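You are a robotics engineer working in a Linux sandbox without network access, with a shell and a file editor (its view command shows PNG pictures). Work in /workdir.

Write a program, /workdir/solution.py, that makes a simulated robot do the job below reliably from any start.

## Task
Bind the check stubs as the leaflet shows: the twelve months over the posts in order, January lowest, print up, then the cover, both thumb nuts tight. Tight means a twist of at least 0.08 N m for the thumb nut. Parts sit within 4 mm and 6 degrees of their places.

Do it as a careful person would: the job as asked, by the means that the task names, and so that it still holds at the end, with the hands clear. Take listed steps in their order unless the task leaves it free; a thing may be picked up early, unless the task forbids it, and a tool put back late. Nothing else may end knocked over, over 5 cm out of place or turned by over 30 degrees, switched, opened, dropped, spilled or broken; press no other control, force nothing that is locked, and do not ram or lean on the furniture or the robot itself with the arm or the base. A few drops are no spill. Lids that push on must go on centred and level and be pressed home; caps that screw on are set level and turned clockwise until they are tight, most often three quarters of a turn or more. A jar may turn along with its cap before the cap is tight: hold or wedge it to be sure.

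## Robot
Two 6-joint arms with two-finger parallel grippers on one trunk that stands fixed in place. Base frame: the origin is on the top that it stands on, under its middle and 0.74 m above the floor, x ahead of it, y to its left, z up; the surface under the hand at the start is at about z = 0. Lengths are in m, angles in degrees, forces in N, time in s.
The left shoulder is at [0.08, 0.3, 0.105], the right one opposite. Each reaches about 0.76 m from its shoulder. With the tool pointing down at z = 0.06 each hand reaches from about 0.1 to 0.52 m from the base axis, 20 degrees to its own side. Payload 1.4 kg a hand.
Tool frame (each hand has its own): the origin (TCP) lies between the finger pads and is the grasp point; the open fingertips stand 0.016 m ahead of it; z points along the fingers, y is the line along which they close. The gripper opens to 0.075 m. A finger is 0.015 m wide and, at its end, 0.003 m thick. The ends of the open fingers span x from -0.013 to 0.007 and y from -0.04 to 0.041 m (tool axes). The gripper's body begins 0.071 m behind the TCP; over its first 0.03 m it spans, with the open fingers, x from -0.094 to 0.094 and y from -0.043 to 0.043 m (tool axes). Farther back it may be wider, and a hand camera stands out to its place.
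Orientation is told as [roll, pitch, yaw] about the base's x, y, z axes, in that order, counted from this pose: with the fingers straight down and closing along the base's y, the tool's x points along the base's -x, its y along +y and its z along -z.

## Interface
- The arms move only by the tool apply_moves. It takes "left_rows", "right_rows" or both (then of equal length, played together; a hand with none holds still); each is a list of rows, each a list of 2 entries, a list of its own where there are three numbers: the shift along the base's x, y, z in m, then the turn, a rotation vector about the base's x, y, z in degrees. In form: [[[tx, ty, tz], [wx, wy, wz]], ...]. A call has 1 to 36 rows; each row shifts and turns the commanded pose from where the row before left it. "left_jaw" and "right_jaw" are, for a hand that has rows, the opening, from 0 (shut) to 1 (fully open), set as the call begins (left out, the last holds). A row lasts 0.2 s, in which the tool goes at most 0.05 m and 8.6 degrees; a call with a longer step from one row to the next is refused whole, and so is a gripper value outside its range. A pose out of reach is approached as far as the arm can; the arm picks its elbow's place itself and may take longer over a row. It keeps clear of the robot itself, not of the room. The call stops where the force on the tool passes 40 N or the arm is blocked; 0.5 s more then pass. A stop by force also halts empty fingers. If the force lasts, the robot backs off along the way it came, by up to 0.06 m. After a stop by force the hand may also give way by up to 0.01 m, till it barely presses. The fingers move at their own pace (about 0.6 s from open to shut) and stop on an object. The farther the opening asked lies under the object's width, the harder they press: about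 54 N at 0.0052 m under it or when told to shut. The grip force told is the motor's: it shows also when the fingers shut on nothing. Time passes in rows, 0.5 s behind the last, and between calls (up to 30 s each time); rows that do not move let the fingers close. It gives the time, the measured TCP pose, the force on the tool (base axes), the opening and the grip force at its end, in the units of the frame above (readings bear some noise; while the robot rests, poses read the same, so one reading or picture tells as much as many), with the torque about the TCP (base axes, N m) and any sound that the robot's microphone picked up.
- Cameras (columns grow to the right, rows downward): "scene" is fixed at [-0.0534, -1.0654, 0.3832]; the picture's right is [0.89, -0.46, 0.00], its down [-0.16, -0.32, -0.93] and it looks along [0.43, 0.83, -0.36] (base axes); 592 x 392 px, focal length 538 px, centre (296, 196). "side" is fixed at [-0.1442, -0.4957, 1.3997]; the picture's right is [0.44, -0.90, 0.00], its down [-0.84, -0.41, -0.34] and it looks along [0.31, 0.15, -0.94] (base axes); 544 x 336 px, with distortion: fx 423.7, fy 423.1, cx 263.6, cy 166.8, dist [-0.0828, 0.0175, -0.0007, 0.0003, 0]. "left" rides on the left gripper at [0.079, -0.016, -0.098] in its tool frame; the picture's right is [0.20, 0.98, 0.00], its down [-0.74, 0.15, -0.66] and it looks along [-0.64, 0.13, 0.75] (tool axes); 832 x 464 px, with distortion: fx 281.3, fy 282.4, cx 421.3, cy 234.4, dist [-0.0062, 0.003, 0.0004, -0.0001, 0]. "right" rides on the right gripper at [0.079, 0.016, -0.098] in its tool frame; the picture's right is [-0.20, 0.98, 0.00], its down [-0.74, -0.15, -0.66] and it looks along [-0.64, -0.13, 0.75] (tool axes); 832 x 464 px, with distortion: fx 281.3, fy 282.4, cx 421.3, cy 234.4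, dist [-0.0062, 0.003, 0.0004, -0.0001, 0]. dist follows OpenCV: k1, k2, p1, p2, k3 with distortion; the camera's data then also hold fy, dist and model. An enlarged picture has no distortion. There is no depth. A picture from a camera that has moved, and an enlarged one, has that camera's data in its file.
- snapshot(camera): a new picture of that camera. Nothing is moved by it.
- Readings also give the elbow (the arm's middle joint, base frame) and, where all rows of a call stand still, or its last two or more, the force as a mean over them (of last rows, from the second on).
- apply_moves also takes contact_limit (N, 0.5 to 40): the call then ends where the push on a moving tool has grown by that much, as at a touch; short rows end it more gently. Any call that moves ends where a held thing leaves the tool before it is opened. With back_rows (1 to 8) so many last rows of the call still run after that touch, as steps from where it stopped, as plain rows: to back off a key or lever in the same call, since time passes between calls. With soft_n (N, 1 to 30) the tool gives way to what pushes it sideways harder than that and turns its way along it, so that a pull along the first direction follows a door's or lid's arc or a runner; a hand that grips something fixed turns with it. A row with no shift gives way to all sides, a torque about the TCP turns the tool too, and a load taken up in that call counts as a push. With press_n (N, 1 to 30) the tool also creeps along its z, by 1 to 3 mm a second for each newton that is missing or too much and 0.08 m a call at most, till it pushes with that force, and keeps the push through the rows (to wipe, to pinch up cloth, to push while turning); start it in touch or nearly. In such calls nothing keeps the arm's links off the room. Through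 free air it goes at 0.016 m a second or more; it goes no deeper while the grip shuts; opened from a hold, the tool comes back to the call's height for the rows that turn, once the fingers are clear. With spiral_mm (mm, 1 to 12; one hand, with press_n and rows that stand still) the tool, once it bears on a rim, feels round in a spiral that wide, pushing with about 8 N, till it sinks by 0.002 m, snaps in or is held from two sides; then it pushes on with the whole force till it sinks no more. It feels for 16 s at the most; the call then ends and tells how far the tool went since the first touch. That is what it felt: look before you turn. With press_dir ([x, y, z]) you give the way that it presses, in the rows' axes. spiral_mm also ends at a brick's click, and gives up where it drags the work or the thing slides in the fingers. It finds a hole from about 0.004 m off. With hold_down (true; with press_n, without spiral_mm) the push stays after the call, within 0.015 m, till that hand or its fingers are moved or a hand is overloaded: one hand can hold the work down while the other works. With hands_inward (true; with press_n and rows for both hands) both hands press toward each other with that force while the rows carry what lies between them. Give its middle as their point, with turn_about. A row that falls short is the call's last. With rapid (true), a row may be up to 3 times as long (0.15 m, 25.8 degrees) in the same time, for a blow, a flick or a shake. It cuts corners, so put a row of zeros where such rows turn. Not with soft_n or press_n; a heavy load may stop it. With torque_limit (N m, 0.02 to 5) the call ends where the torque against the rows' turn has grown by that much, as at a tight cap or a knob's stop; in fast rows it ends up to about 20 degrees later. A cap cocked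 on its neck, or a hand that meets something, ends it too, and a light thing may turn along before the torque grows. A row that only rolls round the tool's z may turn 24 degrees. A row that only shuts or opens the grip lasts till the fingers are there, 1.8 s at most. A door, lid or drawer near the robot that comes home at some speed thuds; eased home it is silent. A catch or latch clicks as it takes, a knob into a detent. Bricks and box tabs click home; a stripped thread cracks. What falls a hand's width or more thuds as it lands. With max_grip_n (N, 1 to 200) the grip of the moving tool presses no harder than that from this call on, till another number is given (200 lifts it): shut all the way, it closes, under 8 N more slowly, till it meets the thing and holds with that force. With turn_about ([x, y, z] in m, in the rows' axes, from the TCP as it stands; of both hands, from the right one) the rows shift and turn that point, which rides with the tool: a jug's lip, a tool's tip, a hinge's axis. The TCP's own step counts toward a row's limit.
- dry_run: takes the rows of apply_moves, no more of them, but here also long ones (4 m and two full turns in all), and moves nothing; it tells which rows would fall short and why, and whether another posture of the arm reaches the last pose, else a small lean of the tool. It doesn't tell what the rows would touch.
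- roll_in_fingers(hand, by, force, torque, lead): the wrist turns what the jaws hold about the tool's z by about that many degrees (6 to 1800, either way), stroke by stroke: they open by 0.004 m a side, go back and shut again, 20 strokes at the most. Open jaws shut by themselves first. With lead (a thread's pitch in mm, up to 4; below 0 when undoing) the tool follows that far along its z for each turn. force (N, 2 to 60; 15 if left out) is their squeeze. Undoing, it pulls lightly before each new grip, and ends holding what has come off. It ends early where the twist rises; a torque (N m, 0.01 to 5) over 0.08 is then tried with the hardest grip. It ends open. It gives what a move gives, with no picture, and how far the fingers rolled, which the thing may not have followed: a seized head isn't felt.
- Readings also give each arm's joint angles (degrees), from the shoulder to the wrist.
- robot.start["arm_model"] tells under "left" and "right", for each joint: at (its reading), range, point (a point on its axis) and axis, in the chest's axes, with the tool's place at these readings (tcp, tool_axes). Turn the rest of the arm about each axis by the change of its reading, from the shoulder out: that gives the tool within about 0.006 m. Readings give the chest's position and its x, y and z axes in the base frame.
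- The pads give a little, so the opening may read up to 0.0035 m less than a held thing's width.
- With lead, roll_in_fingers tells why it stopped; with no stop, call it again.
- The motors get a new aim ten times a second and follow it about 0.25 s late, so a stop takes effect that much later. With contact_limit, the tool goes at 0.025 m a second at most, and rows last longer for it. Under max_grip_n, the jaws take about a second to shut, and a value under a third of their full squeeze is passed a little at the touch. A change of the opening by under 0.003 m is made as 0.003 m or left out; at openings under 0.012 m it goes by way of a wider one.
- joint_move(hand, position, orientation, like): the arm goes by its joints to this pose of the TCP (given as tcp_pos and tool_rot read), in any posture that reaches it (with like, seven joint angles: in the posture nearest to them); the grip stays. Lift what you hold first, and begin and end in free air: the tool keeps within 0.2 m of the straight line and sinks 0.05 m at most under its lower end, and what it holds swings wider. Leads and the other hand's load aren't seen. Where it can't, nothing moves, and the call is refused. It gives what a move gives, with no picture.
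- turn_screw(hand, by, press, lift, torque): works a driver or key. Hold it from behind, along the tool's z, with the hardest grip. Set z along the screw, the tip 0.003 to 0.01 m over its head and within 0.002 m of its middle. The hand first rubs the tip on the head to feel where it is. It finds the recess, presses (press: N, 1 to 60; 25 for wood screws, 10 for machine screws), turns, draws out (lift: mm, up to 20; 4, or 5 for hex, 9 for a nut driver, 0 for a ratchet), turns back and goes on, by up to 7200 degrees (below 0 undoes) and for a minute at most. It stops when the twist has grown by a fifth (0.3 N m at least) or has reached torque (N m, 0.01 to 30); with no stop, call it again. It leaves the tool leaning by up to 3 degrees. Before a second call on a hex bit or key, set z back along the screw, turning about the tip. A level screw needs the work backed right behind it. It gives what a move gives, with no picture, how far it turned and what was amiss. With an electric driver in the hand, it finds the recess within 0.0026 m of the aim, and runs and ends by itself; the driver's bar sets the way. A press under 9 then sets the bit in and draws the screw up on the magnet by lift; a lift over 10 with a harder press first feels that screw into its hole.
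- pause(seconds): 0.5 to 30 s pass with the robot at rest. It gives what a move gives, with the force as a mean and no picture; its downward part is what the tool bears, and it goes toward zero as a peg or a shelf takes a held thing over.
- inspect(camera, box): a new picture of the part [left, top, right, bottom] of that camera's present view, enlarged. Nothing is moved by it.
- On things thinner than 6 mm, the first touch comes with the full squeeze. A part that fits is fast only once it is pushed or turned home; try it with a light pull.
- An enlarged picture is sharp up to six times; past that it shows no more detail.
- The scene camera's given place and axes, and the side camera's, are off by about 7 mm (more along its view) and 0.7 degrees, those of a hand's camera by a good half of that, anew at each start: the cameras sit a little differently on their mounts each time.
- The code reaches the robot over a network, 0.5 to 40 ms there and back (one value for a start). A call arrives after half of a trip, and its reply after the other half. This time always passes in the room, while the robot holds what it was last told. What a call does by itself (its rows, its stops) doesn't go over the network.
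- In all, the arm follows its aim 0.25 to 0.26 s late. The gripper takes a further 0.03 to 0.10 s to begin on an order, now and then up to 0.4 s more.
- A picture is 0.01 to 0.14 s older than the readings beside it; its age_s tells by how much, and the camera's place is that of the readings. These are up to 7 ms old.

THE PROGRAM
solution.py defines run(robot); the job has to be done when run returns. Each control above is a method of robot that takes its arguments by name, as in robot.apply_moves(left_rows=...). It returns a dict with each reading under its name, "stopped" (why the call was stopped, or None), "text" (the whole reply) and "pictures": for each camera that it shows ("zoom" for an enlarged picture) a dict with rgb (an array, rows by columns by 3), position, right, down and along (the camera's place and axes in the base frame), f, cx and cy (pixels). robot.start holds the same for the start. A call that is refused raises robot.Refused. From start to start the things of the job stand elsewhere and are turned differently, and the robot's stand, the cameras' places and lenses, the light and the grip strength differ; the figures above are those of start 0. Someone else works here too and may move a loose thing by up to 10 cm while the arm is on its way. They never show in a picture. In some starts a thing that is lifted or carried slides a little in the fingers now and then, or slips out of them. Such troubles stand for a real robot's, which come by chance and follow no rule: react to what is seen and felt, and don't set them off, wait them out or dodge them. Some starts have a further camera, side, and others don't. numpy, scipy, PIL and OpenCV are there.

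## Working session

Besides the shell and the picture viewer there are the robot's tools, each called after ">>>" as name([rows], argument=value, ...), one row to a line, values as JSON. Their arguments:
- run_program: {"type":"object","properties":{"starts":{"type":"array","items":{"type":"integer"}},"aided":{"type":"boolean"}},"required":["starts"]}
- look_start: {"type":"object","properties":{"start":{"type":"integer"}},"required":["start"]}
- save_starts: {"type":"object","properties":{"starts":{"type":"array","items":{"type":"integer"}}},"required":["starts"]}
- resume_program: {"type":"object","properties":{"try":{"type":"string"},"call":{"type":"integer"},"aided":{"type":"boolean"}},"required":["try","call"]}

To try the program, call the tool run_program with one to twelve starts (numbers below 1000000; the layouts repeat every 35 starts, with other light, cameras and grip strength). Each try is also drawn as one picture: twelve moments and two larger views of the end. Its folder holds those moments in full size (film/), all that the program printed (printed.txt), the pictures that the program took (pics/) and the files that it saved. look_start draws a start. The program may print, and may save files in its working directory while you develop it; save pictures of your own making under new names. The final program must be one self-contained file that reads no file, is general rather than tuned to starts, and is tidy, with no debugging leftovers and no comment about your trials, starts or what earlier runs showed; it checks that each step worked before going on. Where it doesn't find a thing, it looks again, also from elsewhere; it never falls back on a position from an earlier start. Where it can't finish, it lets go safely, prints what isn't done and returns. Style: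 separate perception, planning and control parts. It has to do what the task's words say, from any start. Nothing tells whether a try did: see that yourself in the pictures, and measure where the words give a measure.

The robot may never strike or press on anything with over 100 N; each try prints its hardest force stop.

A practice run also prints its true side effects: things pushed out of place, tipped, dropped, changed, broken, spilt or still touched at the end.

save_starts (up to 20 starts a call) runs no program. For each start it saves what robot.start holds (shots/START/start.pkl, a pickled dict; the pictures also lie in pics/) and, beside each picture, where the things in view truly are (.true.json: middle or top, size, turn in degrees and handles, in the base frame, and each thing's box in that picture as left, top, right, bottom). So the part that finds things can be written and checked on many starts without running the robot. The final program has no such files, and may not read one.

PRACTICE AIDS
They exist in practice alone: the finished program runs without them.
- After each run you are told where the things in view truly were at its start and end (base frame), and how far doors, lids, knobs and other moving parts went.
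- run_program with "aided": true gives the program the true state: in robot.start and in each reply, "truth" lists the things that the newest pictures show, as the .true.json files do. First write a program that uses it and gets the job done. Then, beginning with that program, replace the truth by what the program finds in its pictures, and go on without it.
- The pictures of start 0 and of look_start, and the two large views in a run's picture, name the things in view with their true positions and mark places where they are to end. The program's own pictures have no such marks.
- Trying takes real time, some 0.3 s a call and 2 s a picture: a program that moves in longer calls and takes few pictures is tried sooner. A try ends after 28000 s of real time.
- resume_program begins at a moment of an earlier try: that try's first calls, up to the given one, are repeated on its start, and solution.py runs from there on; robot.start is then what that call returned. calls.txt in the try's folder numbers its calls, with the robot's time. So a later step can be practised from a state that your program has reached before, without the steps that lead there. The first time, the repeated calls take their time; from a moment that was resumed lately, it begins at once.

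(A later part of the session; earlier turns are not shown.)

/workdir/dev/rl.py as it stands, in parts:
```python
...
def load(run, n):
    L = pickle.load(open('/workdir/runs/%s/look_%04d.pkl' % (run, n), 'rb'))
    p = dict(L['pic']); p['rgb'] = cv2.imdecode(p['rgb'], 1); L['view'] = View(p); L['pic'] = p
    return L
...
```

```bash
cd /workdir && cat src/60_arm.py
```

```text
# ================================================================ control

ROW_SHIFT, ROW_TURN, ROWS_PER_CALL = 40 * MM, 7.5 * DEG, 36
STILL = [[0.0, 0.0, 0.0], [0.0, 0.0, 0.0]]


class Setback(Exception):
    """A step has not worked out."""


def pressing(force):
    """The options that keep a tool bearing down through a move."""
    return {"press_n": force, "press_dir": [0.0, 0.0, -1.0]} if force else {}


def rows_between(poses):
    shifts = np.diff(poses[:, :3, 3], axis=0)
    spins = rotation_vector(poses[1:, :3, :3] @ np.swapaxes(poses[:-1, :3, :3], 1, 2))
    return np.stack([shifts, spins / DEG], 1)


def subdivided(path):
    return np.vstack([np.linspace(a, b, 12, endpoint=False) for a, b in zip(path, path[1:])] + [path[-1]])


class Arm:
    """Moves one arm. Paths are arrays of joint readings; poses are true poses, as far as they are known."""
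    LEASH = 15 * MM

    def __init__(self, robot, hand, belief):
        self.robot, self.hand, self.belief = robot, hand, belief
        self.model = belief.models[hand]
        self.note(robot.start)

    def note(self, reply, passed=()):
        self.q = self.model.linkage.joints(read_pose(reply, self.hand))
        self.reply, self.opening = reply, reply[self.hand + "_width"]
        self.belief.moved(self.hand, [*passed, self.q])

    @property
    def tool(self):
        return self.model.forward(self.q)

    @property
    def camera(self):
        return self.tool @ self.model.mount

    def send(self, rows, **options):
        try:
            return self.robot.apply_moves(**{self.hand + "_rows": rows}, **options)
        except self.robot.Refused as refusal:
            raise Setback(f"a move was refused: {refusal}") from refusal

    def paced(self, path, pace):
        """The path cut into rows, with a gentle beginning and end."""
        fine = subdivided(path)
        sizes = np.linalg.norm(rows_between(self.model.linkage.forward(fine)), axis=2) / [ROW_SHIFT, ROW_TURN / DEG]
        marks = np.r_[0, np.cumsum(np.maximum(sizes.max(1), np.abs(np.diff(fine, axis=0)).max(1) / (10 * DEG)))]
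        for count in itertools.count(1):
            speeds = np.minimum(1, 0.4 * np.minimum(np.arange(count), np.arange(count)[::-1]) + 0.3)
            if pace * speeds.sum() >= marks[-1]:
                break
        wanted = np.r_[0, np.cumsum(speeds)] / speeds.sum() * marks[-1]
        return np.column_stack([np.interp(wanted, marks, joint) for joint in fine.T])

    def follow(self, path, pace=1.0, **limits):
        """Goes from where the arm is through the postures of the path; tells whether nothing stopped it."""
        if np.isnan(path).any():
            return False
        path = self.paced(np.array([self.q, *path]), pace)
        rows = rows_between(self.model.linkage.forward(path)).tolist()
        for first in range(0, len(rows), ROWS_PER_CALL):
            reply = self.send(rows[first:first + ROWS_PER_CALL], **limits)
            cut_short = reply["stopped"] or "out of reach" in reply["text"]
            self.note(reply, () if cut_short else path[first + 1:first + ROWS_PER_CALL][:-3])
            if "would meet" in reply["text"]:
                self.model.refused.append(self.q)
            if cut_short:
                return False
        return True

    def turn_back(self, path):
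        """Goes back to the beginning of a path on which the arm has been stopped."""
        fine = subdivided(path)
        passed = np.linalg.norm(fine - self.q, axis=1).argmin()
        if passed:
            self.follow(fine[passed - 1::-1])

    def line(self, goal, pace=0.5, **limits):
        """Takes the tool straight to a pose."""
        return self.follow(self.model.joints(between(self.tool, goal))[1:], pace, **limits)

    def rise(self, height, spare=2 * MM):
        """Lifts the tool to a height. That may take several goes, as pressing leaves the arm's aim far below it."""
        for _ in range(4):
            if self.tool[2, 3] < height - spare:
                self.line(raised(height - self.tool[2, 3]) @ self.tool)

    def swing(self, axis, angle, **limits):
        """Turns the tool clockwise about the z axis of a frame."""
        turned = np.array([flat_pose(0, 0, 0, -share * angle) for share in np.linspace(0, 1, 25)[1:]])
        return self.follow(self.model.joints(axis @ turned @ inverse(axis) @ self.tool), **limits)

    def press(self, force):
        """Lets the tool sink until it bears down with that force."""
        self.note(self.send([STILL] * 10, **pressing(force)))

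    def miss(self, goal):
        """How far the tool is from a pose; a turn counts by what it does at a leaf's holes."""
        step = difference(self.tool, goal)
        return norm(step[:3]) + norm(step[3:]) * 35 * MM

    def settle(self, goal, tolerance=0.8 * MM, attempts=5):
        """Corrects for friction and sag until the tool is at the pose, but does not force it there."""
        corrected = 0.0
        for _ in range(attempts):
            corrected += math.dist(self.tool[:3, 3], goal[:3, 3])
            if self.miss(goal) < tolerance or corrected > self.LEASH:
                break
            self.line(goal)
        return self.miss(goal) < tolerance

    def set_jaws(self, opening, force=200):
        jaw = {self.hand + "_jaw": float(np.clip(opening / FULL_OPENING, 0, 1))}
        self.note(self.send([STILL], max_grip_n=force, **jaw))
```

```bash
cd /workdir && cat dev/x10.py; echo ------; cat dev/x11.py; echo -----; cat src/80_job.py; ls runs/044_start484/pics | wc -l; ls runs/044_start484/pics | head; tail -30 runs/038_start262/printed.txt | cut -c1-250
```

```text
def EXPERIMENT(job):
    w = job.worker; R = w.robot.r; out = []
    arm = w.use('right')
    for q in ((-25, 30, 75, 75, 0, 0), (-110, 30, 75, 60, 0, 90)):
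        arm.follow([posture('right', PARKED), posture('right', (q[0], 0, 75, 75, 0, 0)), posture('right', q)])
        for cam in ('scene', 'side'):
            v = View(R.start['pictures'][cam]) if cam in R.start['pictures'] else None
            v = View(R.snapshot(camera=cam)['pictures'][cam])
            p = carry(inverse(v.told), arm.model.skeleton(arm.q)[0][3]); c = v.project(p); h = 0.21 / p[2] * v.focal[0]
            box = np.clip([c[0] - h, c[1] - h, c[0] + h, c[1] + h], 0, [v.width, v.height] * 2).astype(int).tolist()
            try: out.append((R.inspect(camera=cam, box=box)['pictures']['zoom'], arm.q, arm.model.errors.copy(), arm.opening))
            except R.Refused as e: print(e)
    pickle.dump(out, open('shots.pkl', 'wb'))
------

def EXPERIMENT(job):
    P = job.fastener.planner; good = P.dislikes.copy(); P.dislikes[12:25] = np.inf
    try: job.step(NUTS[0])
    except Setback as e: trace('NOTE', 'forced', e, [np.round(q / DEG) for q in job.worker.arm.model.refused])
    P.dislikes = good
    try: job.do()
    except Setback as e: print('GAVE UP', e, job.undone())
    job.stand_clear()
-----
class Job:
    """The steps of the leaflet in their order, each tried again after a setback."""
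    SETBACKS, STEPS = 24, 50

    def __init__(self, robot):
        self.worker = Worker(robot)
        self.scene = self.worker.scene
        self.binder, self.fastener = Binder(self.worker), Fastener(self.worker)

    def courier(self, name):
        return self.fastener if name in NUTS else self.binder

    def undone(self):
        return [name for name in LEAVES + NUTS if name not in self.scene.stack + self.scene.tight]

    def do(self):
        if self.scene.mat is None:
            self.take_stock()
        for name in self.undone():
            self.see_through(name)

    def take_stock(self):
        looks = self.worker.survey()
        with contextlib.suppress(Setback):
            self.fastener.examine(self.scene.nut_spots(looks))

    def see_through(self, name):
        setbacks = []
        for _ in range(self.STEPS):
            trace("CHECKPOINT", self)
            try:
                self.step(name)
            except Exception as setback:
                trace("SETBACK", setback, "" if isinstance(setback, Setback) else traceback.format_exc())
                setbacks.append(setback)
                if len(setbacks) == self.SETBACKS:
                    raise
            if name not in self.undone():
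                return
        raise Setback(f"no headway is made with {name}")

    def step(self, name):
        """Does the next thing that brings a part nearer to its place."""
        scene = self.scene
        if FILE not in scene.things:
            self.worker.search_file()
        elif scene.held:
            self.courier(scene.held.name).put_aside(scene.held.name)
        elif name not in scene.things:
            self.courier(name).search(name)
        elif name in scene.on_posts:
            self.fastener.screw(name)
        else:
            part, move = self.next_move(name)
            self.courier(part).carry_out(part, move)

    def next_move(self, name):
        """The part to move next, and how: one that would get walled in, the wanted one, or one that is in its way."""
        for part in self.scene.loose_parts():
            move = part != name and self.courier(part).planner.precaution(part)
            if move:
                return part, move
        move = self.courier(name).planner.plan(name)
        if move.grip:
            return name, move
        for part in self.courier(name).planner.hindrances(name):
            move = self.courier(part).planner.detour(part)
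            if move.grip:
                return part, move
        for model in self.scene.belief.models.values():
            model.refused.clear()
        self.scene.lose(name)
        raise Setback(f"no grip found for {name}")

    def stand_clear(self):
        """Lets go of what is held, on a free spot if there is one, and parks the arm."""
            if self.scene.held:
                self.courier(self.scene.held.name).put_aside(self.scene.held.name)
        for _ in range(3):
            with contextlib.suppress(Setback):
                if self.scene.held:
                    self.worker.lay_down()
                return self.worker.park()


def run(robot):
    job = Job(robot)
    try:
        job.do()
    except Exception as setback:
        print(f"Giving up: {setback}. Not done: {', '.join(job.undone()).lower()}.")
    job.stand_clear()
376
000_left.json
000_left.png
000_right.json
000_right.png
000_scene.json
000_scene.png
000_side.json
000_side.png
005_left.json
005_left.png
  before finish [-95.0, 146.0, -49.0]
  after finish [-95.0, 146.0, -50.0]
0 [-95.0, 146.0, -13.0] -> [-95.0, 146.0, -50.0]
  before finish [-95.0, 146.0, -49.0]
  after finish [-95.0, 146.0, -51.0]
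1 [-95.0, 146.0, -18.0] -> [-95.0, 146.0, -51.0]
  before finish [-95.0, 146.0, -48.0]
  after finish [-95.0, 146.0, -51.0]
2 [-95.0, 146.0, -13.0] -> [-95.0, 146.0, -51.0]
  before finish [-95.0, 146.0, -48.0]
  after finish [-95.0, 146.0, -51.0]
3 [-95.0, 146.0, -8.0] -> [-95.0, 146.0, -51.0]
  before finish [-95.0, 146.0, -48.0]
  after finish [-95.0, 146.0, -51.0]
4 [-95.0, 146.0, -4.0] -> [-95.0, 146.0, -51.0]
  before finish [-95.0, 146.0, -49.0]
  after finish [-95.0, 146.0, -51.0]
5 [-95.0, 146.0, -33.0] -> [-95.0, 146.0, -51.0]
calls 831 real 810 s stack 13
```

```bash
cd /workdir && python3 - <<'E'
import re
for s in (472,484,455):
    rows=[l.split() for l in open(f'runs/044_start{s}/calls.txt')]
    rows=[r for r in rows if r and r[0].isdigit()]
    t=[float(r[1]) for r in rows]
    out=[]
    for i in range(len(rows)-260,len(rows)):
        out.append(f"{rows[i][0]}:{rows[i][3][:1]}{t[i]-t[i-1]:.1f}")
    print(s,' '.join(out)); print()
E
```

```text
472 522:i0.0 523:s0.1 524:a0.8 525:a0.7 526:a0.8 527:a1.3 528:a4.3 529:a0.9 530:a4.2 531:a0.7 532:a1.1 533:a4.5 534:a0.9 535:a4.1 536:a0.7 537:a1.2 538:a4.3 539:a0.9 540:a4.2 541:i0.0 542:s0.2 543:a0.8 544:a1.1 545:a4.3 546:a0.9 547:a4.2 548:a0.7 549:a0.7 550:a0.8 551:a1.1 552:a4.7 553:a0.9 554:a4.2 555:a0.7 556:a0.7 557:a1.2 558:a4.3 559:a0.9 560:a4.2 561:i0.0 562:s0.1 563:a0.8 564:a0.7 565:a1.3 566:a4.7 567:a1.0 568:a4.3 569:a1.1 570:a4.8 571:a0.9 572:a4.1 573:a0.7 574:a0.8 575:a0.7 576:a1.3 577:a4.3 578:a1.0 579:a4.1 580:i0.0 581:s0.1 582:a0.8 583:a1.1 584:a4.4 585:a0.9 586:a4.1 587:a0.7 588:a0.8 589:a1.1 590:a4.3 591:a0.9 592:a4.2 593:a0.7 594:a1.1 595:a4.8 596:a0.9 597:a4.1 598:i0.0 599:s0.1 600:a0.8 601:a1.3 602:a4.7 603:a1.0 604:a4.1 605:a0.7 606:a0.7 607:a1.2 608:a4.3 609:a0.9 610:a4.2 611:a0.7 612:a1.3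 613:a3.1 614:a0.9 615:a2.2 616:a0.7 617:a1.1 618:a1.0 619:a1.0 620:a0.7 621:i0.0 622:s0.1 623:a1.2 624:a3.3 625:a1.0 626:a1.7 627:a1.1 628:a0.9 629:a7.1 630:s0.0 631:i0.4 632:a1.7 633:i0.0 634:a0.8 635:a1.3 636:a1.1 637:a1.6 638:s0.0 639:i0.0 640:a2.4 641:s0.0 642:i0.0 643:i0.1 644:a3.6 645:s0.1 646:i0.0 647:i0.1 648:a1.2 649:s0.0 650:i0.0 651:a0.9 652:a2.5 653:s0.0 654:i0.0 655:a3.5 656:a1.3 657:a1.1 658:a1.0 659:a0.7 660:a3.6 661:i0.0 662:s0.1 663:a1.3 664:a0.8 665:a1.3 666:a4.3 667:a1.4 668:a4.1 669:a0.9 670:a1.3 671:a4.4 672:a0.9 673:a4.1 674:a0.8 675:a0.7 676:a1.1 677:a4.3 678:a1.0 679:a4.1 680:i0.0 681:s0.1 682:a0.8 683:a0.7 684:a1.2 685:a4.3 686:a1.3 687:a4.2 688:a0.9 689:a1.1 690:a4.3 691:a1.0 692:a4.1 693:a0.9 694:a1.1 695:a4.4 696:a0.9 697:a4.1 698:i0.1 699:s0.0 700:a1.0 701:a1.0 702:a4.3 703:a0.9 704:a4.2 705:a0.7 706:a0.7 707:a1.3 708:a4.8 709:a0.7 710:a4.1 711:a0.8 712:a1.3 713:a4.7 714:a1.1 715:a4.2 716:i0.0 717:s0.1 718:a0.8 719:a1.1 720:a4.5 721:a1.0 722:a4.1 723:a0.7 724:a0.8 725:a1.1 726:a4.3 727:a0.9 728:a4.4 729:a1.3 730:a4.3 731:a0.9 732:a4.2 733:i0.0 734:s0.1 735:a0.8 736:a0.7 737:a1.1 738:a4.3 739:a1.0 740:a4.1 741:a0.7 742:a1.1 743:a4.4 744:a0.7 745:a4.2 746:a0.7 747:a1.1 748:a4.7 749:a1.0 750:a4.1 751:i0.0 752:s0.1 753:a0.8 754:a1.1 755:a4.4 756:a0.9 757:a4.1 758:a0.7 759:a1.2 760:a4.7 761:a0.7 762:a4.4 763:a0.7 764:a1.1 765:a3.3 766:a1.0 767:a2.1 768:a1.1 769:a1.1 770:a0.9 771:a1.0 772:i0.0 773:s0.1 774:a0.7 775:a0.8 776:a1.1 777:a3.3 778:a1.0 779:a1.7 780:a1.1 781:a2.5

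484 578:a4.3 579:a0.9 580:a4.3 581:a0.8 582:a0.9 583:a0.7 584:a1.1 585:a4.4 586:a0.9 587:a4.3 588:i0.0 589:s0.1 590:a0.8 591:a0.7 592:a0.7 593:a1.1 594:a4.3 595:a1.4 596:a4.1 597:a0.7 598:a0.7 599:a0.8 600:a1.1 601:a4.3 602:a1.0 603:a4.1 604:a0.7 605:a0.7 606:a0.7 607:a1.2 608:a4.3 609:a0.9 610:a4.3 611:i0.0 612:s0.1 613:a0.8 614:a0.7 615:a0.7 616:a1.1 617:a4.3 618:a0.9 619:a4.1 620:a0.8 621:a0.7 622:a1.1 623:a4.3 624:a0.9 625:a4.1 626:a1.1 627:a4.3 628:a1.0 629:a4.1 630:i0.0 631:s0.1 632:a0.8 633:a0.7 634:a0.7 635:a1.1 636:a4.4 637:a1.3 638:a4.3 639:a0.7 640:a1.2 641:a4.4 642:a1.3 643:a4.3 644:a0.7 645:a1.2 646:a4.3 647:a1.3 648:a4.1 649:i0.0 650:s0.1 651:a0.8 652:a1.1 653:a3.4 654:a0.7 655:a2.7 656:a0.8 657:a1.1 658:a1.0 659:a1.0 660:a0.7 661:a0.9 662:i0.0 663:s0.1 664:a1.0 665:a0.7 666:a0.7 667:a1.3 668:a3.4 669:a0.9 670:a1.8 671:a1.1 672:a0.8 673:a3.1 674:s0.0 675:i0.3 676:a1.6 677:i0.0 678:a0.8 679:a0.7 680:a1.2 681:a0.7 682:a0.8 683:a0.7 684:a0.7 685:a1.1 686:a1.5 687:s0.0 688:i0.1 689:a5.2 690:s0.0 691:i0.0 692:i0.2 693:a3.6 694:s0.0 695:i0.0 696:i0.1 697:a1.2 698:s0.0 699:i0.0 700:a0.8 701:a2.5 702:s0.0 703:i0.1 704:a3.6 705:a0.9 706:a1.1 707:a0.8 708:a0.7 709:a3.5 710:i0.0 711:s0.1 712:a1.3 713:a0.8 714:a1.1 715:a4.3 716:a0.9 717:a4.3 718:a0.7 719:a1.1 720:a4.3 721:a1.0 722:a4.3 723:a0.7 724:a0.7 725:a1.1 726:a4.3 727:a0.9 728:a4.4 729:i0.0 730:s0.0 731:a0.8 732:a1.2 733:a4.3 734:a0.9 735:a4.1 736:a0.7 737:a1.1 738:a4.3 739:a1.0 740:a4.3 741:a0.7 742:a1.1 743:a4.3 744:a0.9 745:a4.1 746:i0.1 747:s0.0 748:a0.8 749:a1.3 750:a4.3 751:a0.9 752:a4.2 753:a0.7 754:a1.1 755:a4.3 756:a0.9 757:a4.3 758:a0.8 759:a0.7 760:a1.1 761:a4.3 762:a0.9 763:a4.3 764:i0.0 765:s0.1 766:a0.8 767:a0.7 768:a1.3 769:a4.3 770:a0.9 771:a4.4 772:a0.7 773:a1.1 774:a4.3 775:a0.9 776:a4.3 777:a0.7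 778:a1.4 779:a4.3 780:a1.3 781:a4.3 782:i0.0 783:s0.1 784:a0.8 785:a0.7 786:a0.7 787:a1.1 788:a4.3 789:a1.0 790:a4.3 791:a0.7 792:a0.7 793:a1.3 794:a4.3 795:a0.9 796:a4.2 797:a0.7 798:a1.1 799:a4.3 800:a0.9 801:a4.3 802:i0.0 803:s0.1 804:a0.8 805:a0.7 806:a0.7 807:a1.2 808:a4.3 809:a0.9 810:a4.3 811:a0.7 812:a0.8 813:a1.2 814:a4.3 815:a0.9 816:a4.3 817:a0.7 818:a1.1 819:a2.8 820:a0.9 821:a1.9 822:a0.7 823:a1.2 824:a1.0 825:a0.9 826:a0.7 827:i0.0 828:s0.1 829:a0.9 830:a0.7 831:a0.7 832:a1.5 833:a3.3 834:a1.0 835:a1.7 836:a1.1 837:a4.5

455 505:a1.3 506:a4.5 507:a0.9 508:a4.1 509:a0.8 510:a0.7 511:a1.1 512:a4.5 513:a0.9 514:a4.3 515:i0.0 516:s0.1 517:a0.8 518:a0.7 519:a1.1 520:a4.5 521:a0.9 522:a4.3 523:a0.7 524:a0.7 525:a1.1 526:a4.5 527:a0.9 528:a4.2 529:a0.7 530:a1.1 531:a4.1 532:a0.7 533:a4.1 534:i0.0 535:s0.1 536:a0.8 537:a0.7 538:a1.1 539:a4.1 540:a1.0 541:a4.1 542:a1.1 543:a5.0 544:a0.9 545:a4.1 546:a1.1 547:a4.2 548:a0.9 549:a4.1 550:i0.0 551:s0.1 552:a1.0 553:a1.1 554:a4.5 555:a0.9 556:a4.1 557:a0.7 558:a1.2 559:a4.5 560:a0.9 561:a4.1 562:a0.7 563:a0.7 564:a1.1 565:a2.8 566:a0.9 567:a2.1 568:a0.7 569:a1.1 570:a1.1 571:a0.9 572:a1.2 573:i0.0 574:s0.0 575:a1.4 576:a3.3 577:a1.0 578:a1.7 579:a1.1 580:a2.2 581:a6.0 582:s0.0 583:i0.3 584:a1.7 585:i0.0 586:a0.8 587:a0.7 588:a1.3 589:a0.7 590:a1.1 591:a1.5 592:s0.0 593:i0.0 594:a6.7 595:s0.0 596:i0.1 597:a2.6 598:a0.9 599:a1.5 600:a1.0 601:a2.1 602:s0.0 603:i0.3 604:a1.8 605:i0.0 606:a0.8 607:a1.3 608:a0.7 609:a0.7 610:a0.7 611:a1.1 612:a1.5 613:s0.0 614:i0.1 615:a5.0 616:s0.0 617:i0.1 618:i0.1 619:a3.6 620:s0.0 621:i0.0 622:i0.2 623:a0.9 624:s0.0 625:i0.0 626:a0.8 627:a2.6 628:s0.0 629:i0.0 630:a3.4 631:a1.3 632:a1.1 633:a0.9 634:a0.8 635:a3.3 636:i0.0 637:s0.1 638:a1.4 639:a1.1 640:a4.3 641:a1.4 642:a4.1 643:a0.9 644:a0.7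 645:a1.3 646:a4.3 647:a1.0 648:a4.1 649:a0.7 650:a0.7 651:a1.3 652:a4.7 653:a0.9 654:a4.4 655:i0.0 656:s0.0 657:a0.9 658:a1.1 659:a4.7 660:a0.9 661:a4.1 662:a0.7 663:a0.7 664:a1.2 665:a4.7 666:a0.9 667:a4.3 668:a0.7 669:a1.1 670:a4.8 671:a0.9 672:a4.3 673:i0.0 674:s0.1 675:a0.8 676:a0.7 677:a1.1 678:a4.7 679:a0.9 680:a4.3 681:a0.8 682:a0.7 683:a1.3 684:a4.3 685:a0.9 686:a4.1 687:a0.7 688:a0.8 689:a1.3 690:a4.8 691:a0.9 692:a4.1 693:i0.0 694:s0.1 695:a0.8 696:a0.7 697:a0.7 698:a1.1 699:a4.3 700:a1.0 701:a4.3 702:a0.7 703:a0.7 704:a1.1 705:a4.4 706:a0.9 707:a4.1 708:a1.2 709:a4.7 710:a0.9 711:a4.1 712:i0.0 713:s0.1 714:a0.7 715:a0.7 716:a0.8 717:a1.1 718:a4.7 719:a0.9 720:a4.3 721:a0.7 722:a0.7 723:a1.2 724:a4.3 725:a0.9 726:a4.3 727:a0.7 728:a0.7 729:a1.1 730:a5.2 731:a0.9 732:a4.1 733:i0.0 734:s0.1 735:a0.7 736:a0.8 737:a0.7 738:a1.1 739:a5.1 740:a0.9 741:a4.1 742:a0.7 743:a1.2 744:a4.3 745:a0.9 746:a4.1 747:a0.7 748:a1.1 749:a4.4 750:a0.7 751:a2.1 752:a1.1 753:a1.0 754:a1.0 755:a0.7 756:i0.0 757:s0.1 758:a0.8 759:a1.1 760:a3.3 761:a0.9 762:a1.7 763:a1.1 764:a3.0
```

```bash
cd /workdir && for s in 484 472; do ls runs/044_start$s/pics | grep zoom.json | tail -18 | while read f; do python3 -c "
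import json,numpy as np
d=json.load(open('runs/044_start$s/pics/$f')); c=d.get('camera',d)
p=np.array(c['position']);a=np.array(c['along']); print('$s $f',np.round(p,3),np.round(p+a*(0.16-p[2])/a[2],3))"; done; done; cat dev/mont.py; ls shots | tr '\n' ' '
```

```text
484 701_zoom.json [ 0.347 -0.119  0.226] [0.33  0.038 0.16 ]
484 714_zoom.json [ 0.349 -0.119  0.229] [0.331 0.042 0.16 ]
484 727_zoom.json [ 0.253 -0.061  0.17 ] [ 0.246 -0.056  0.16 ]
484 729_zoom.json [ 0.253 -0.058  0.146] [ 0.263 -0.065  0.16 ]
484 741_zoom.json [ 0.253 -0.058  0.167] [ 0.248 -0.054  0.16 ]
484 744_zoom.json [ 0.221 -0.087  0.256] [ 0.405 -0.064  0.16 ]
484 745_zoom.json [ 0.221 -0.087  0.256] [ 0.405 -0.064  0.16 ]
484 748_zoom.json [ 0.348 -0.184  0.256] [ 0.333 -0.006  0.16 ]
484 749_zoom.json [ 0.348 -0.184  0.256] [ 0.333 -0.006  0.16 ]
484 752_zoom.json [ 0.347 -0.185  0.244] [ 0.332 -0.031  0.16 ]
484 756_zoom.json [ 0.345 -0.185  0.237] [ 0.332 -0.038  0.16 ]
484 763_zoom.json [ 0.346 -0.185  0.255] [ 0.33  -0.011  0.16 ]
484 783_zoom.json [ 0.346 -0.185  0.24 ] [ 0.332 -0.038  0.16 ]
484 800_zoom.json [ 0.346 -0.183  0.238] [ 0.331 -0.037  0.16 ]
484 819_zoom.json [ 0.347 -0.184  0.238] [ 0.331 -0.037  0.16 ]
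484 838_zoom.json [ 0.349 -0.184  0.236] [ 0.334 -0.043  0.16 ]
484 858_zoom.json [ 0.348 -0.183  0.236] [ 0.334 -0.044  0.16 ]
484 884_zoom.json [ 0.348 -0.186  0.235] [ 0.333 -0.048  0.16 ]
472 647_zoom.json [0.228 0.157 0.24 ] [0.302 0.256 0.16 ]
472 671_zoom.json [0.228 0.156 0.239] [0.3   0.253 0.16 ]
472 681_zoom.json [0.16  0.31  0.145] [0.155 0.332 0.16 ]
472 683_zoom.json [0.16  0.309 0.12 ] [0.145 0.364 0.16 ]
472 689_zoom.json [0.161 0.31  0.145] [0.155 0.33  0.16 ]
472 692_zoom.json [0.226 0.252 0.264] [0.318 0.135 0.16 ]
472 693_zoom.json [0.226 0.252 0.264] [0.318 0.135 0.16 ]
472 696_zoom.json [0.208 0.106 0.265] [0.332 0.206 0.16 ]
472 697_zoom.json [0.207 0.106 0.265] [0.332 0.206 0.16 ]
472 700_zoom.json [0.205 0.105 0.252] [0.315 0.193 0.16 ]
472 705_zoom.json [0.204 0.107 0.245] [0.309 0.188 0.16 ]
472 712_zoom.json [0.206 0.106 0.262] [0.329 0.203 0.16 ]
472 732_zoom.json [0.206 0.107 0.245] [0.308 0.187 0.16 ]
472 750_zoom.json [0.203 0.106 0.243] [0.303 0.185 0.16 ]
472 769_zoom.json [0.205 0.105 0.242] [0.302 0.184 0.16 ]
472 787_zoom.json [0.204 0.105 0.242] [0.302 0.184 0.16 ]
472 805_zoom.json [0.204 0.103 0.241] [0.301 0.182 0.16 ]
472 827_zoom.json [0.205 0.103 0.24 ] [0.3   0.181 0.16 ]
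import sys,pickle,cv2,numpy as np
def mont(ims,out,cols=2,size=(832,464)):
    T=[cv2.resize(i,size,interpolation=cv2.INTER_AREA) for i in ims]
    while len(T)%cols: T.append(np.zeros_like(T[0]))
    cv2.imwrite(out,np.vstack([np.hstack(T[i:i+cols]) for i in range(0,len(T),cols)])[...,::-1])
if __name__=='__main__':
    L=pickle.load(open(sys.argv[1]+'/log.pkl','rb'))
    if len(sys.argv)==2: print([(i,l['tag']) for i,l in enumerate(L)])
    else: mont([L[int(i)]['pic']['rgb'] for i in sys.argv[2:]],'/workdir/dev/m.png')
0 1 10 11 12 13 14 15 16 17 18 19 2 20 21 22 23 24 25 26 27 28 29 3 30 31 32 33 34 4 5 6 7 8 9 
```

```bash
cd /workdir && ls shots/17/pics; head -c 700 shots/17/pics/000_left.true.json; cat > dev/probe_nut.py <<'E'
import numpy as np
STILL = [[0, 0, 0], [0, 0, 0]]
def run(robot):
    hand = 'right' if 'right_width' in robot.start and robot.start['right_width'] < 0.03 else 'left'
    def show(tag, r=None):
        t = robot.snapshot(camera=hand)['truth']
        print(tag, [(x['name'][:9], x.get('turn', x.get('turned')), x.get('middle')) for x in t if 'nut' in x['name'] or 'cover' in x['name']], r and (r[hand + '_tool_rot'], r[hand + '_torque'], r[hand + '_width'], r['stopped']))
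    def go(rows, **k): return robot.apply_moves(**{hand + '_rows': rows}, **k)
    def jaw(w, f=200): return go([STILL], max_grip_n=f, **{hand + '_jaw': w / 0.075})
    def turn(a, n, **k): return go([[[0, 0, 0], [0, 0, a / n]]] * n, **k)
    print(hand, robot.start[hand + '_tool_rot'], robot.start[hand + '_torque'], robot.start[hand + '_width'])
    show('after stroke')
    show('opened', jaw(0.0312))
    for i in range(3):
        turn(25, 6)
        show('shut', jaw(0, SQUEEZE))
        show('turned', turn(-25, 13))
        show('opened', jaw(0.0312))
E
grep -n "NUT_SQUEEZE" src/*.py
```

```text
000_left.json
000_left.png
000_left.true.json
000_right.json
000_right.png
000_right.true.json
000_scene.json
000_scene.png
000_scene.true.json
000_side.json
000_side.png
000_side.true.json
{"time_s": 0.0, "things": [{"name": "stub file", "centre": [0.274, 0.205, 0.081], "size": [0.13, 0.075, 0.149], "yaw": -93.0, "tilt": 0, "foot_top_z": [0.006, 0.155]}, {"name": "january stub pad", "centre": [0.3, -0.078, 0.011], "size": [0.105, 0.052, 0.01], "yaw": -88.0, "tilt": 0, "foot_top_z": [0.006, 0.016]}, {"name": "february stub pad", "centre": [0.027, 0.128, 0.005], "size": [0.105, 0.052, 0.01], "yaw": -19.0, "tilt": 0, "foot_top_z": [0.0, 0.01]}, {"name": "march stub pad", "centre": [0.395, 0.058, 0.011], "size": [0.105, 0.052, 0.01], "yaw": -90.0, "tilt": 0, "foot_top_z": [0.006, 0.016], "box": [-7, 9, 188, 127]}, {"name": "april stub pad", "centre": [0.3, 0.352, 0.011], "size": [src/62_worker.py:8:    LEAF_SQUEEZE, NUT_SQUEEZE = 20.0, 45.0
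src/62_worker.py:208:        self.arm.set_jaws(0, self.NUT_SQUEEZE if name in NUTS else self.LEAF_SQUEEZE)
src/66_fastener.py:183:        arm.set_jaws(0, Worker.NUT_SQUEEZE)
```

```bash
cd /workdir && sed -i "s/x.get('turn', x.get('turned')), x.get('middle')/x['yaw'], x['tilt'], x['centre']/; s/^STILL/SQUEEZE = 45\nSTILL/" dev/probe_nut.py && sed -i "s/t = robot.snapshot(camera=hand)\['truth'\]/t = robot.snapshot(camera=hand)['truth']; t = t['things'] if isinstance(t, dict) else t/" dev/probe_nut.py && cp dev/probe_nut.py solution.py
```

```text
(no output)
```

>>> resume_program(try="044_start484", call=833, aided=true)

```text
start 484: the program ran to its end; ended at 1200 s after 24 calls; force stops 0; side effects: none; picture: runs/045_start484/film.png
truly, at the start (base frame, m): stub file middle [0.32, -0.045, 0.081], turned -90.0 degrees; january stub pad middle [0.35, -0.328, 0.011], turned -88.0 degrees; february stub pad middle [0.116, -0.151, 0.005], turned -118.0 degrees; march stub pad middle [0.445, -0.192, 0.011], turned -90.0 degrees; april stub pad middle [0.35, 0.102, 0.011], turned -86.0 degrees; may stub pad middle [0.075, 0.152, 0.005], turned 19.0 degrees; june stub pad middle [0.496, 0.063, 0.011], turned 15.0 degrees; july stub pad middle [0.183, -0.336, 0.009], turned -160.0 degrees; august stub pad middle [0.445, -0.328, 0.011], turned -90.0 degrees; september stub pad middle [0.35, -0.192, 0.011], turned -86.0 degrees; october stub pad middle [0.255, 0.102, 0.011], turned -92.0 degrees; november stub pad middle [0.472, 0.225, 0.011], turned 164.0 degrees; december stub pad middle [0.348, 0.267, 0.011], turned 71.0 degrees; stub file cover middle [0.445, -0.045, 0.01], turned -92.0 degrees; thumb nut middle [0.246, -0.052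, 0.013], turned 73.0 degrees; thumb nut middle [0.197, -0.022, 0.01], turned 75.0 degrees
truly, at the end (base frame, m): stub file middle [0.321, -0.045, 0.081], turned -90.0 degrees; january stub pad middle [0.32, -0.046, 0.023], turned -91.0 degrees; february stub pad middle [0.32, -0.046, 0.033], turned -91.0 degrees; march stub pad middle [0.32, -0.044, 0.043], turned -90.0 degrees; april stub pad middle [0.321, -0.045, 0.053], turned -90.0 degrees; may stub pad middle [0.322, -0.045, 0.063], turned -90.0 degrees; june stub pad middle [0.321, -0.046, 0.072], turned -90.0 degrees; july stub pad middle [0.32, -0.044, 0.082], turned -90.0 degrees; august stub pad middle [0.321, -0.045, 0.092], turned -90.0 degrees; september stub pad middle [0.321, -0.044, 0.102], turned -91.0 degrees; october stub pad middle [0.321, -0.046, 0.112], turned -90.0 degrees; november stub pad middle [0.321, -0.045, 0.122], turned -90.0 degrees; december stub pad middle [0.321, -0.045, 0.132], turned -91.0 degrees; stub file cover middle [0.321, -0.044, 0.141], turned -90.0 degrees; thumb nut middle [0.335, -0.01, 0.154], turned -179.0 degrees; thumb nut middle [0.335, -0.08, 0.154], turned 12.0 degrees
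right [-2.1, -21.4, 82.9] [0.01, 0.04, 0.21] 0.0175
after stroke [('stub file', -90.0, 0, [0.322, -0.044, 0.141]), ('thumb nut', -179.0, 0, [0.335, -0.01, 0.154]), ('thumb nut', 12.0, 0, [0.335, -0.08, 0.154])] None
opened [('stub file', -90.0, 0, [0.322, -0.044, 0.141]), ('thumb nut', -179.0, 0, [0.335, -0.01, 0.154]), ('thumb nut', 12.0, 0, [0.335, -0.08, 0.154])] ([-1.9, -21.3, 81.8], [0.04, 0.0, 0.07], 0.0316, None)
shut [('stub file', -90.0, 0, [0.322, -0.044, 0.141]), ('thumb nut', -179.0, 0, [0.335, -0.01, 0.154]), ('thumb nut', 12.0, 0, [0.335, -0.08, 0.154])] ([-3.0, -21.9, 106.9], [0.0, -0.04, 0.02], 0.0179, None)
turned [('stub file', -90.0, 0, [0.322, -0.044, 0.141]), ('thumb nut', -179.0, 0, [0.335, -0.01, 0.154]), ('thumb nut', 12.0, 0, [0.335, -0.08, 0.154])] ([-2.6, -22.1, 83.0], [-0.01, 0.02, 0.17], 0.0175, None)
opened [('stub file', -90.0, 0, [0.322, -0.044, 0.141]), ('thumb nut', -179.0, 0, [0.335, -0.01, 0.154]), ('thumb nut', 12.0, 0, [0.335, -0.08, 0.154])] ([-2.5, -21.7, 82.0], [0.02, 0.02, 0.06], 0.0316, None)
shut [('stub file', -90.0, 0, [0.322, -0.044, 0.141]), ('thumb nut', -179.0, 0, [0.335, -0.01, 0.154]), ('thumb nut', 12.0, 0, [0.335, -0.08, 0.154])] ([-3.0, -21.6, 106.8], [-0.02, 0.03, 0.04], 0.0179, None)
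turned [('stub file', -90.0, 0, [0.322, -0.044, 0.141]), ('thumb nut', -179.0, 0, [0.335, -0.01, 0.154]), ('thumb nut', 12.0, 0, [0.335, -0.08, 0.154])] ([-2.7, -22.0, 83.1], [-0.01, 0.05, 0.18], 0.0175, None)
opened [('stub file', -90.0, 0, [0.322, -0.044, 0.141]), ('thumb nut', -179.0, 0, [0.335, -0.01, 0.154]), ('thumb nut', 12.0, 0, [0.335, -0.08, 0.154])] ([-2.6, -21.7, 82.0], [0.02, -0.01, 0.06], 0.0316, None)
shut [('stub file', -90.0, 0, [0.321, -0.044, 0.141]), ('thumb nut', -179.0, 0, [0.335, -0.01, 0.154]), ('thumb nut', 12.0, 0, [0.335, -0.08, 0.154])] ([-2.9, -21.5, 107.0], [-0.02, -0.04, 0.03], 0.0179, None)
turned [('stub file', -90.0, 0, [0.321, -0.044, 0.141]), ('thumb nut', -179.0, 0, [0.335, -0.01, 0.154]), ('thumb nut', 12.0, 0, [0.335, -0.08, 0.154])] ([-2.5, -21.9, 83.6], [-0.04, 0.01, 0.21], 0.0175, None)
opened [('stub file', -90.0, 0, [0.321, -0.044, 0.141]), ('thumb nut', -179.0, 0, [0.335, -0.01, 0.154]), ('thumb nut', 12.0, 0, [0.335, -0.08, 0.154])] ([-2.5, -21.6, 82.1], [0.01, 0.02, 0.04], 0.0316, None)
```

```bash
cd /workdir && cp bak/final_042.py solution.py && ls runs | tail -2
```

```text
044_start542
045_start484
```

```bash
cd /workdir && cmp solution.py bak/final_042.py && echo "final in place"; sed -n '620,630p' runs/044_start472/calls.txt; cp dev/probe_nut.py solution.py
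```

```text
final in place
620 856.2 s apply_moves
621 856.2 s inspect
622 856.3 s snapshot
623 857.5 s apply_moves
624 860.8 s apply_moves
625 861.8 s apply_moves
626 863.5 s apply_moves
627 864.6 s apply_moves
628 865.5 s apply_moves
629 872.6 s apply_moves
630 872.6 s snapshot
```

>>> resume_program(try="044_start472", call=624, aided=true)

```text
start 472: the program ran to its end; ended at 883 s after 24 calls; force stops 0; side effects: none; picture: runs/046_start472/film.png
truly, at the start (base frame, m): stub file middle [0.273, 0.205, 0.081], turned -92.0 degrees; january stub pad middle [0.3, -0.078, 0.011], turned -88.0 degrees; february stub pad middle [0.027, 0.128, 0.005], turned -19.0 degrees; march stub pad middle [0.395, 0.058, 0.011], turned -90.0 degrees; april stub pad middle [0.3, 0.352, 0.011], turned -86.0 degrees; may stub pad middle [0.192, 0.519, 0.011], turned -40.0 degrees; june stub pad middle [0.453, 0.356, 0.01], turned -26.0 degrees; july stub pad middle [0.124, -0.076, 0.009], turned -23.0 degrees; august stub pad middle [0.395, -0.078, 0.011], turned -90.0 degrees; september stub pad middle [0.3, 0.058, 0.011], turned -86.0 degrees; october stub pad middle [0.193, 0.327, 0.011], turned -13.0 degrees; november stub pad middle [0.395, 0.488, 0.011], turned -88.0 degrees; december stub pad middle [0.3, 0.488, 0.011], turned -93.0 degrees; stub file cover middle [0.395, 0.205, 0.01], turned -92.0 degrees; thumb nut middle [0.144, 0.262, 0.007], turned -39.0 degrees; thumb nut middle [0.186, 0.207, 0.013], turned 155.0 degrees
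truly, at the end (base frame, m): stub file middle [0.273, 0.205, 0.081], turned -92.0 degrees; january stub pad middle [0.274, 0.205, 0.023], turned -92.0 degrees; february stub pad middle [0.274, 0.205, 0.033], turned -92.0 degrees; march stub pad middle [0.274, 0.205, 0.043], turned -92.0 degrees; april stub pad middle [0.273, 0.206, 0.053], turned -93.0 degrees; may stub pad middle [0.274, 0.204, 0.063], turned -92.0 degrees; june stub pad middle [0.273, 0.205, 0.072], turned -93.0 degrees; july stub pad middle [0.274, 0.206, 0.082], turned -92.0 degrees; august stub pad middle [0.273, 0.205, 0.092], turned -93.0 degrees; september stub pad middle [0.274, 0.205, 0.102], turned -92.0 degrees; october stub pad middle [0.273, 0.205, 0.112], turned -93.0 degrees; november stub pad middle [0.272, 0.205, 0.122], turned -92.0 degrees; december stub pad middle [0.274, 0.206, 0.132], turned -93.0 degrees; stub file cover middle [0.274, 0.205, 0.141], turned -92.0 degrees; thumb nut middle [0.289, 0.24, 0.154], turned 32.0 degrees; thumb nut middle [0.186, 0.207, 0.013], turned 154.0 degrees
left [1.2, -15.8, 20.4] [0.02, -0.03, 0.18] 0.0176
after stroke [('stub file', -92.0, 0, [0.274, 0.205, 0.141]), ('thumb nut', 32.0, 0, [0.288, 0.239, 0.154]), ('thumb nut', 154.0, 0, [0.186, 0.207, 0.013])] None
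opened [('stub file', -92.0, 0, [0.274, 0.205, 0.141]), ('thumb nut', 32.0, 0, [0.288, 0.239, 0.154]), ('thumb nut', 154.0, 0, [0.186, 0.207, 0.013])] ([1.2, -15.5, 19.4], [-0.02, -0.04, 0.06], 0.0316, None)
shut [('stub file', -92.0, 0, [0.274, 0.205, 0.141]), ('thumb nut', 32.0, 0, [0.289, 0.24, 0.154]), ('thumb nut', 154.0, 0, [0.186, 0.207, 0.013])] ([1.1, -15.1, 43.8], [-0.01, -0.05, -0.02], 0.0179, None)
turned [('stub file', -92.0, 0, [0.274, 0.205, 0.141]), ('thumb nut', 32.0, 0, [0.289, 0.24, 0.154]), ('thumb nut', 154.0, 0, [0.186, 0.207, 0.013])] ([1.1, -15.3, 20.3], [0.03, -0.01, 0.15], 0.0176, None)
opened [('stub file', -92.0, 0, [0.274, 0.205, 0.141]), ('thumb nut', 32.0, 0, [0.289, 0.24, 0.154]), ('thumb nut', 154.0, 0, [0.186, 0.207, 0.013])] ([1.2, -15.4, 19.4], [0.04, -0.01, 0.06], 0.0316, None)
shut [('stub file', -92.0, 0, [0.274, 0.205, 0.141]), ('thumb nut', 32.0, 0, [0.289, 0.24, 0.154]), ('thumb nut', 154.0, 0, [0.186, 0.207, 0.013])] ([1.0, -15.2, 43.9], [-0.05, -0.04, -0.02], 0.0179, None)
turned [('stub file', -92.0, 0, [0.274, 0.205, 0.141]), ('thumb nut', 32.0, 0, [0.289, 0.24, 0.154]), ('thumb nut', 154.0, 0, [0.186, 0.207, 0.013])] ([1.2, -15.3, 20.4], [0.03, 0.02, 0.1], 0.0176, None)
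opened [('stub file', -92.0, 0, [0.274, 0.205, 0.141]), ('thumb nut', 32.0, 0, [0.289, 0.24, 0.154]), ('thumb nut', 154.0, 0, [0.186, 0.207, 0.013])] ([1.3, -15.4, 19.4], [-0.03, -0.01, 0.05], 0.0316, None)
shut [('stub file', -92.0, 0, [0.274, 0.205, 0.141]), ('thumb nut', 32.0, 0, [0.289, 0.24, 0.154]), ('thumb nut', 154.0, 0, [0.186, 0.207, 0.013])] ([1.0, -15.1, 43.9], [-0.04, -0.04, -0.01], 0.0179, None)
turned [('stub file', -92.0, 0, [0.274, 0.205, 0.141]), ('thumb nut', 32.0, 0, [0.289, 0.24, 0.154]), ('thumb nut', 154.0, 0, [0.186, 0.207, 0.013])] ([1.2, -15.5, 20.4], [-0.07, 0.02, 0.2], 0.0176, None)
opened [('stub file', -92.0, 0, [0.274, 0.205, 0.141]), ('thumb nut', 32.0, 0, [0.289, 0.24, 0.154]), ('thumb nut', 154.0, 0, [0.186, 0.207, 0.013])] ([1.2, -15.5, 19.7], [0.01, 0.0, 0.03], 0.0316, None)
```

```bash
cd /workdir && cp bak/final_042.py solution.py && ls runs | tail -2
```

```text
045_start484
046_start472
```

```bash
cd /workdir && cmp solution.py bak/final_042.py && cmp solution.py runs/044_start472/solution.py && echo "solution.py = version that ran batch 044"; python3 - <<'E'
import cv2, glob, numpy as np
ims=[]
for s in (472,455,456,459,507,463,465,466,474,476,484,542):
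    f=sorted(glob.glob(f'runs/044_start{s}/film/*.png'))[-1]
    im=cv2.imread(f); print(s,im.shape,end='; ')
    im=cv2.resize(im,(500,int(500*im.shape[0]/im.shape[1])),interpolation=cv2.INTER_AREA)
    im=cv2.resize(im,(500,330))
    cv2.putText(im,str(s),(6,24),0,0.8,(0,0,255),2); ims.append(im)
cv2.imwrite('dev/end044.png',np.vstack([np.hstack(ims[i:i+3]) for i in range(0,12,3)]))
E
```

```text
solution.py = version that ran batch 044
472 (400, 640, 3); 455 (400, 640, 3); 456 (400, 640, 3); 459 (400, 640, 3); 507 (400, 640, 3); 463 (400, 640, 3); 465 (400, 640, 3); 466 (400, 640, 3); 474 (400, 640, 3); 476 (400, 640, 3); 484 (400, 640, 3); 542 (400, 640, 3); 
```

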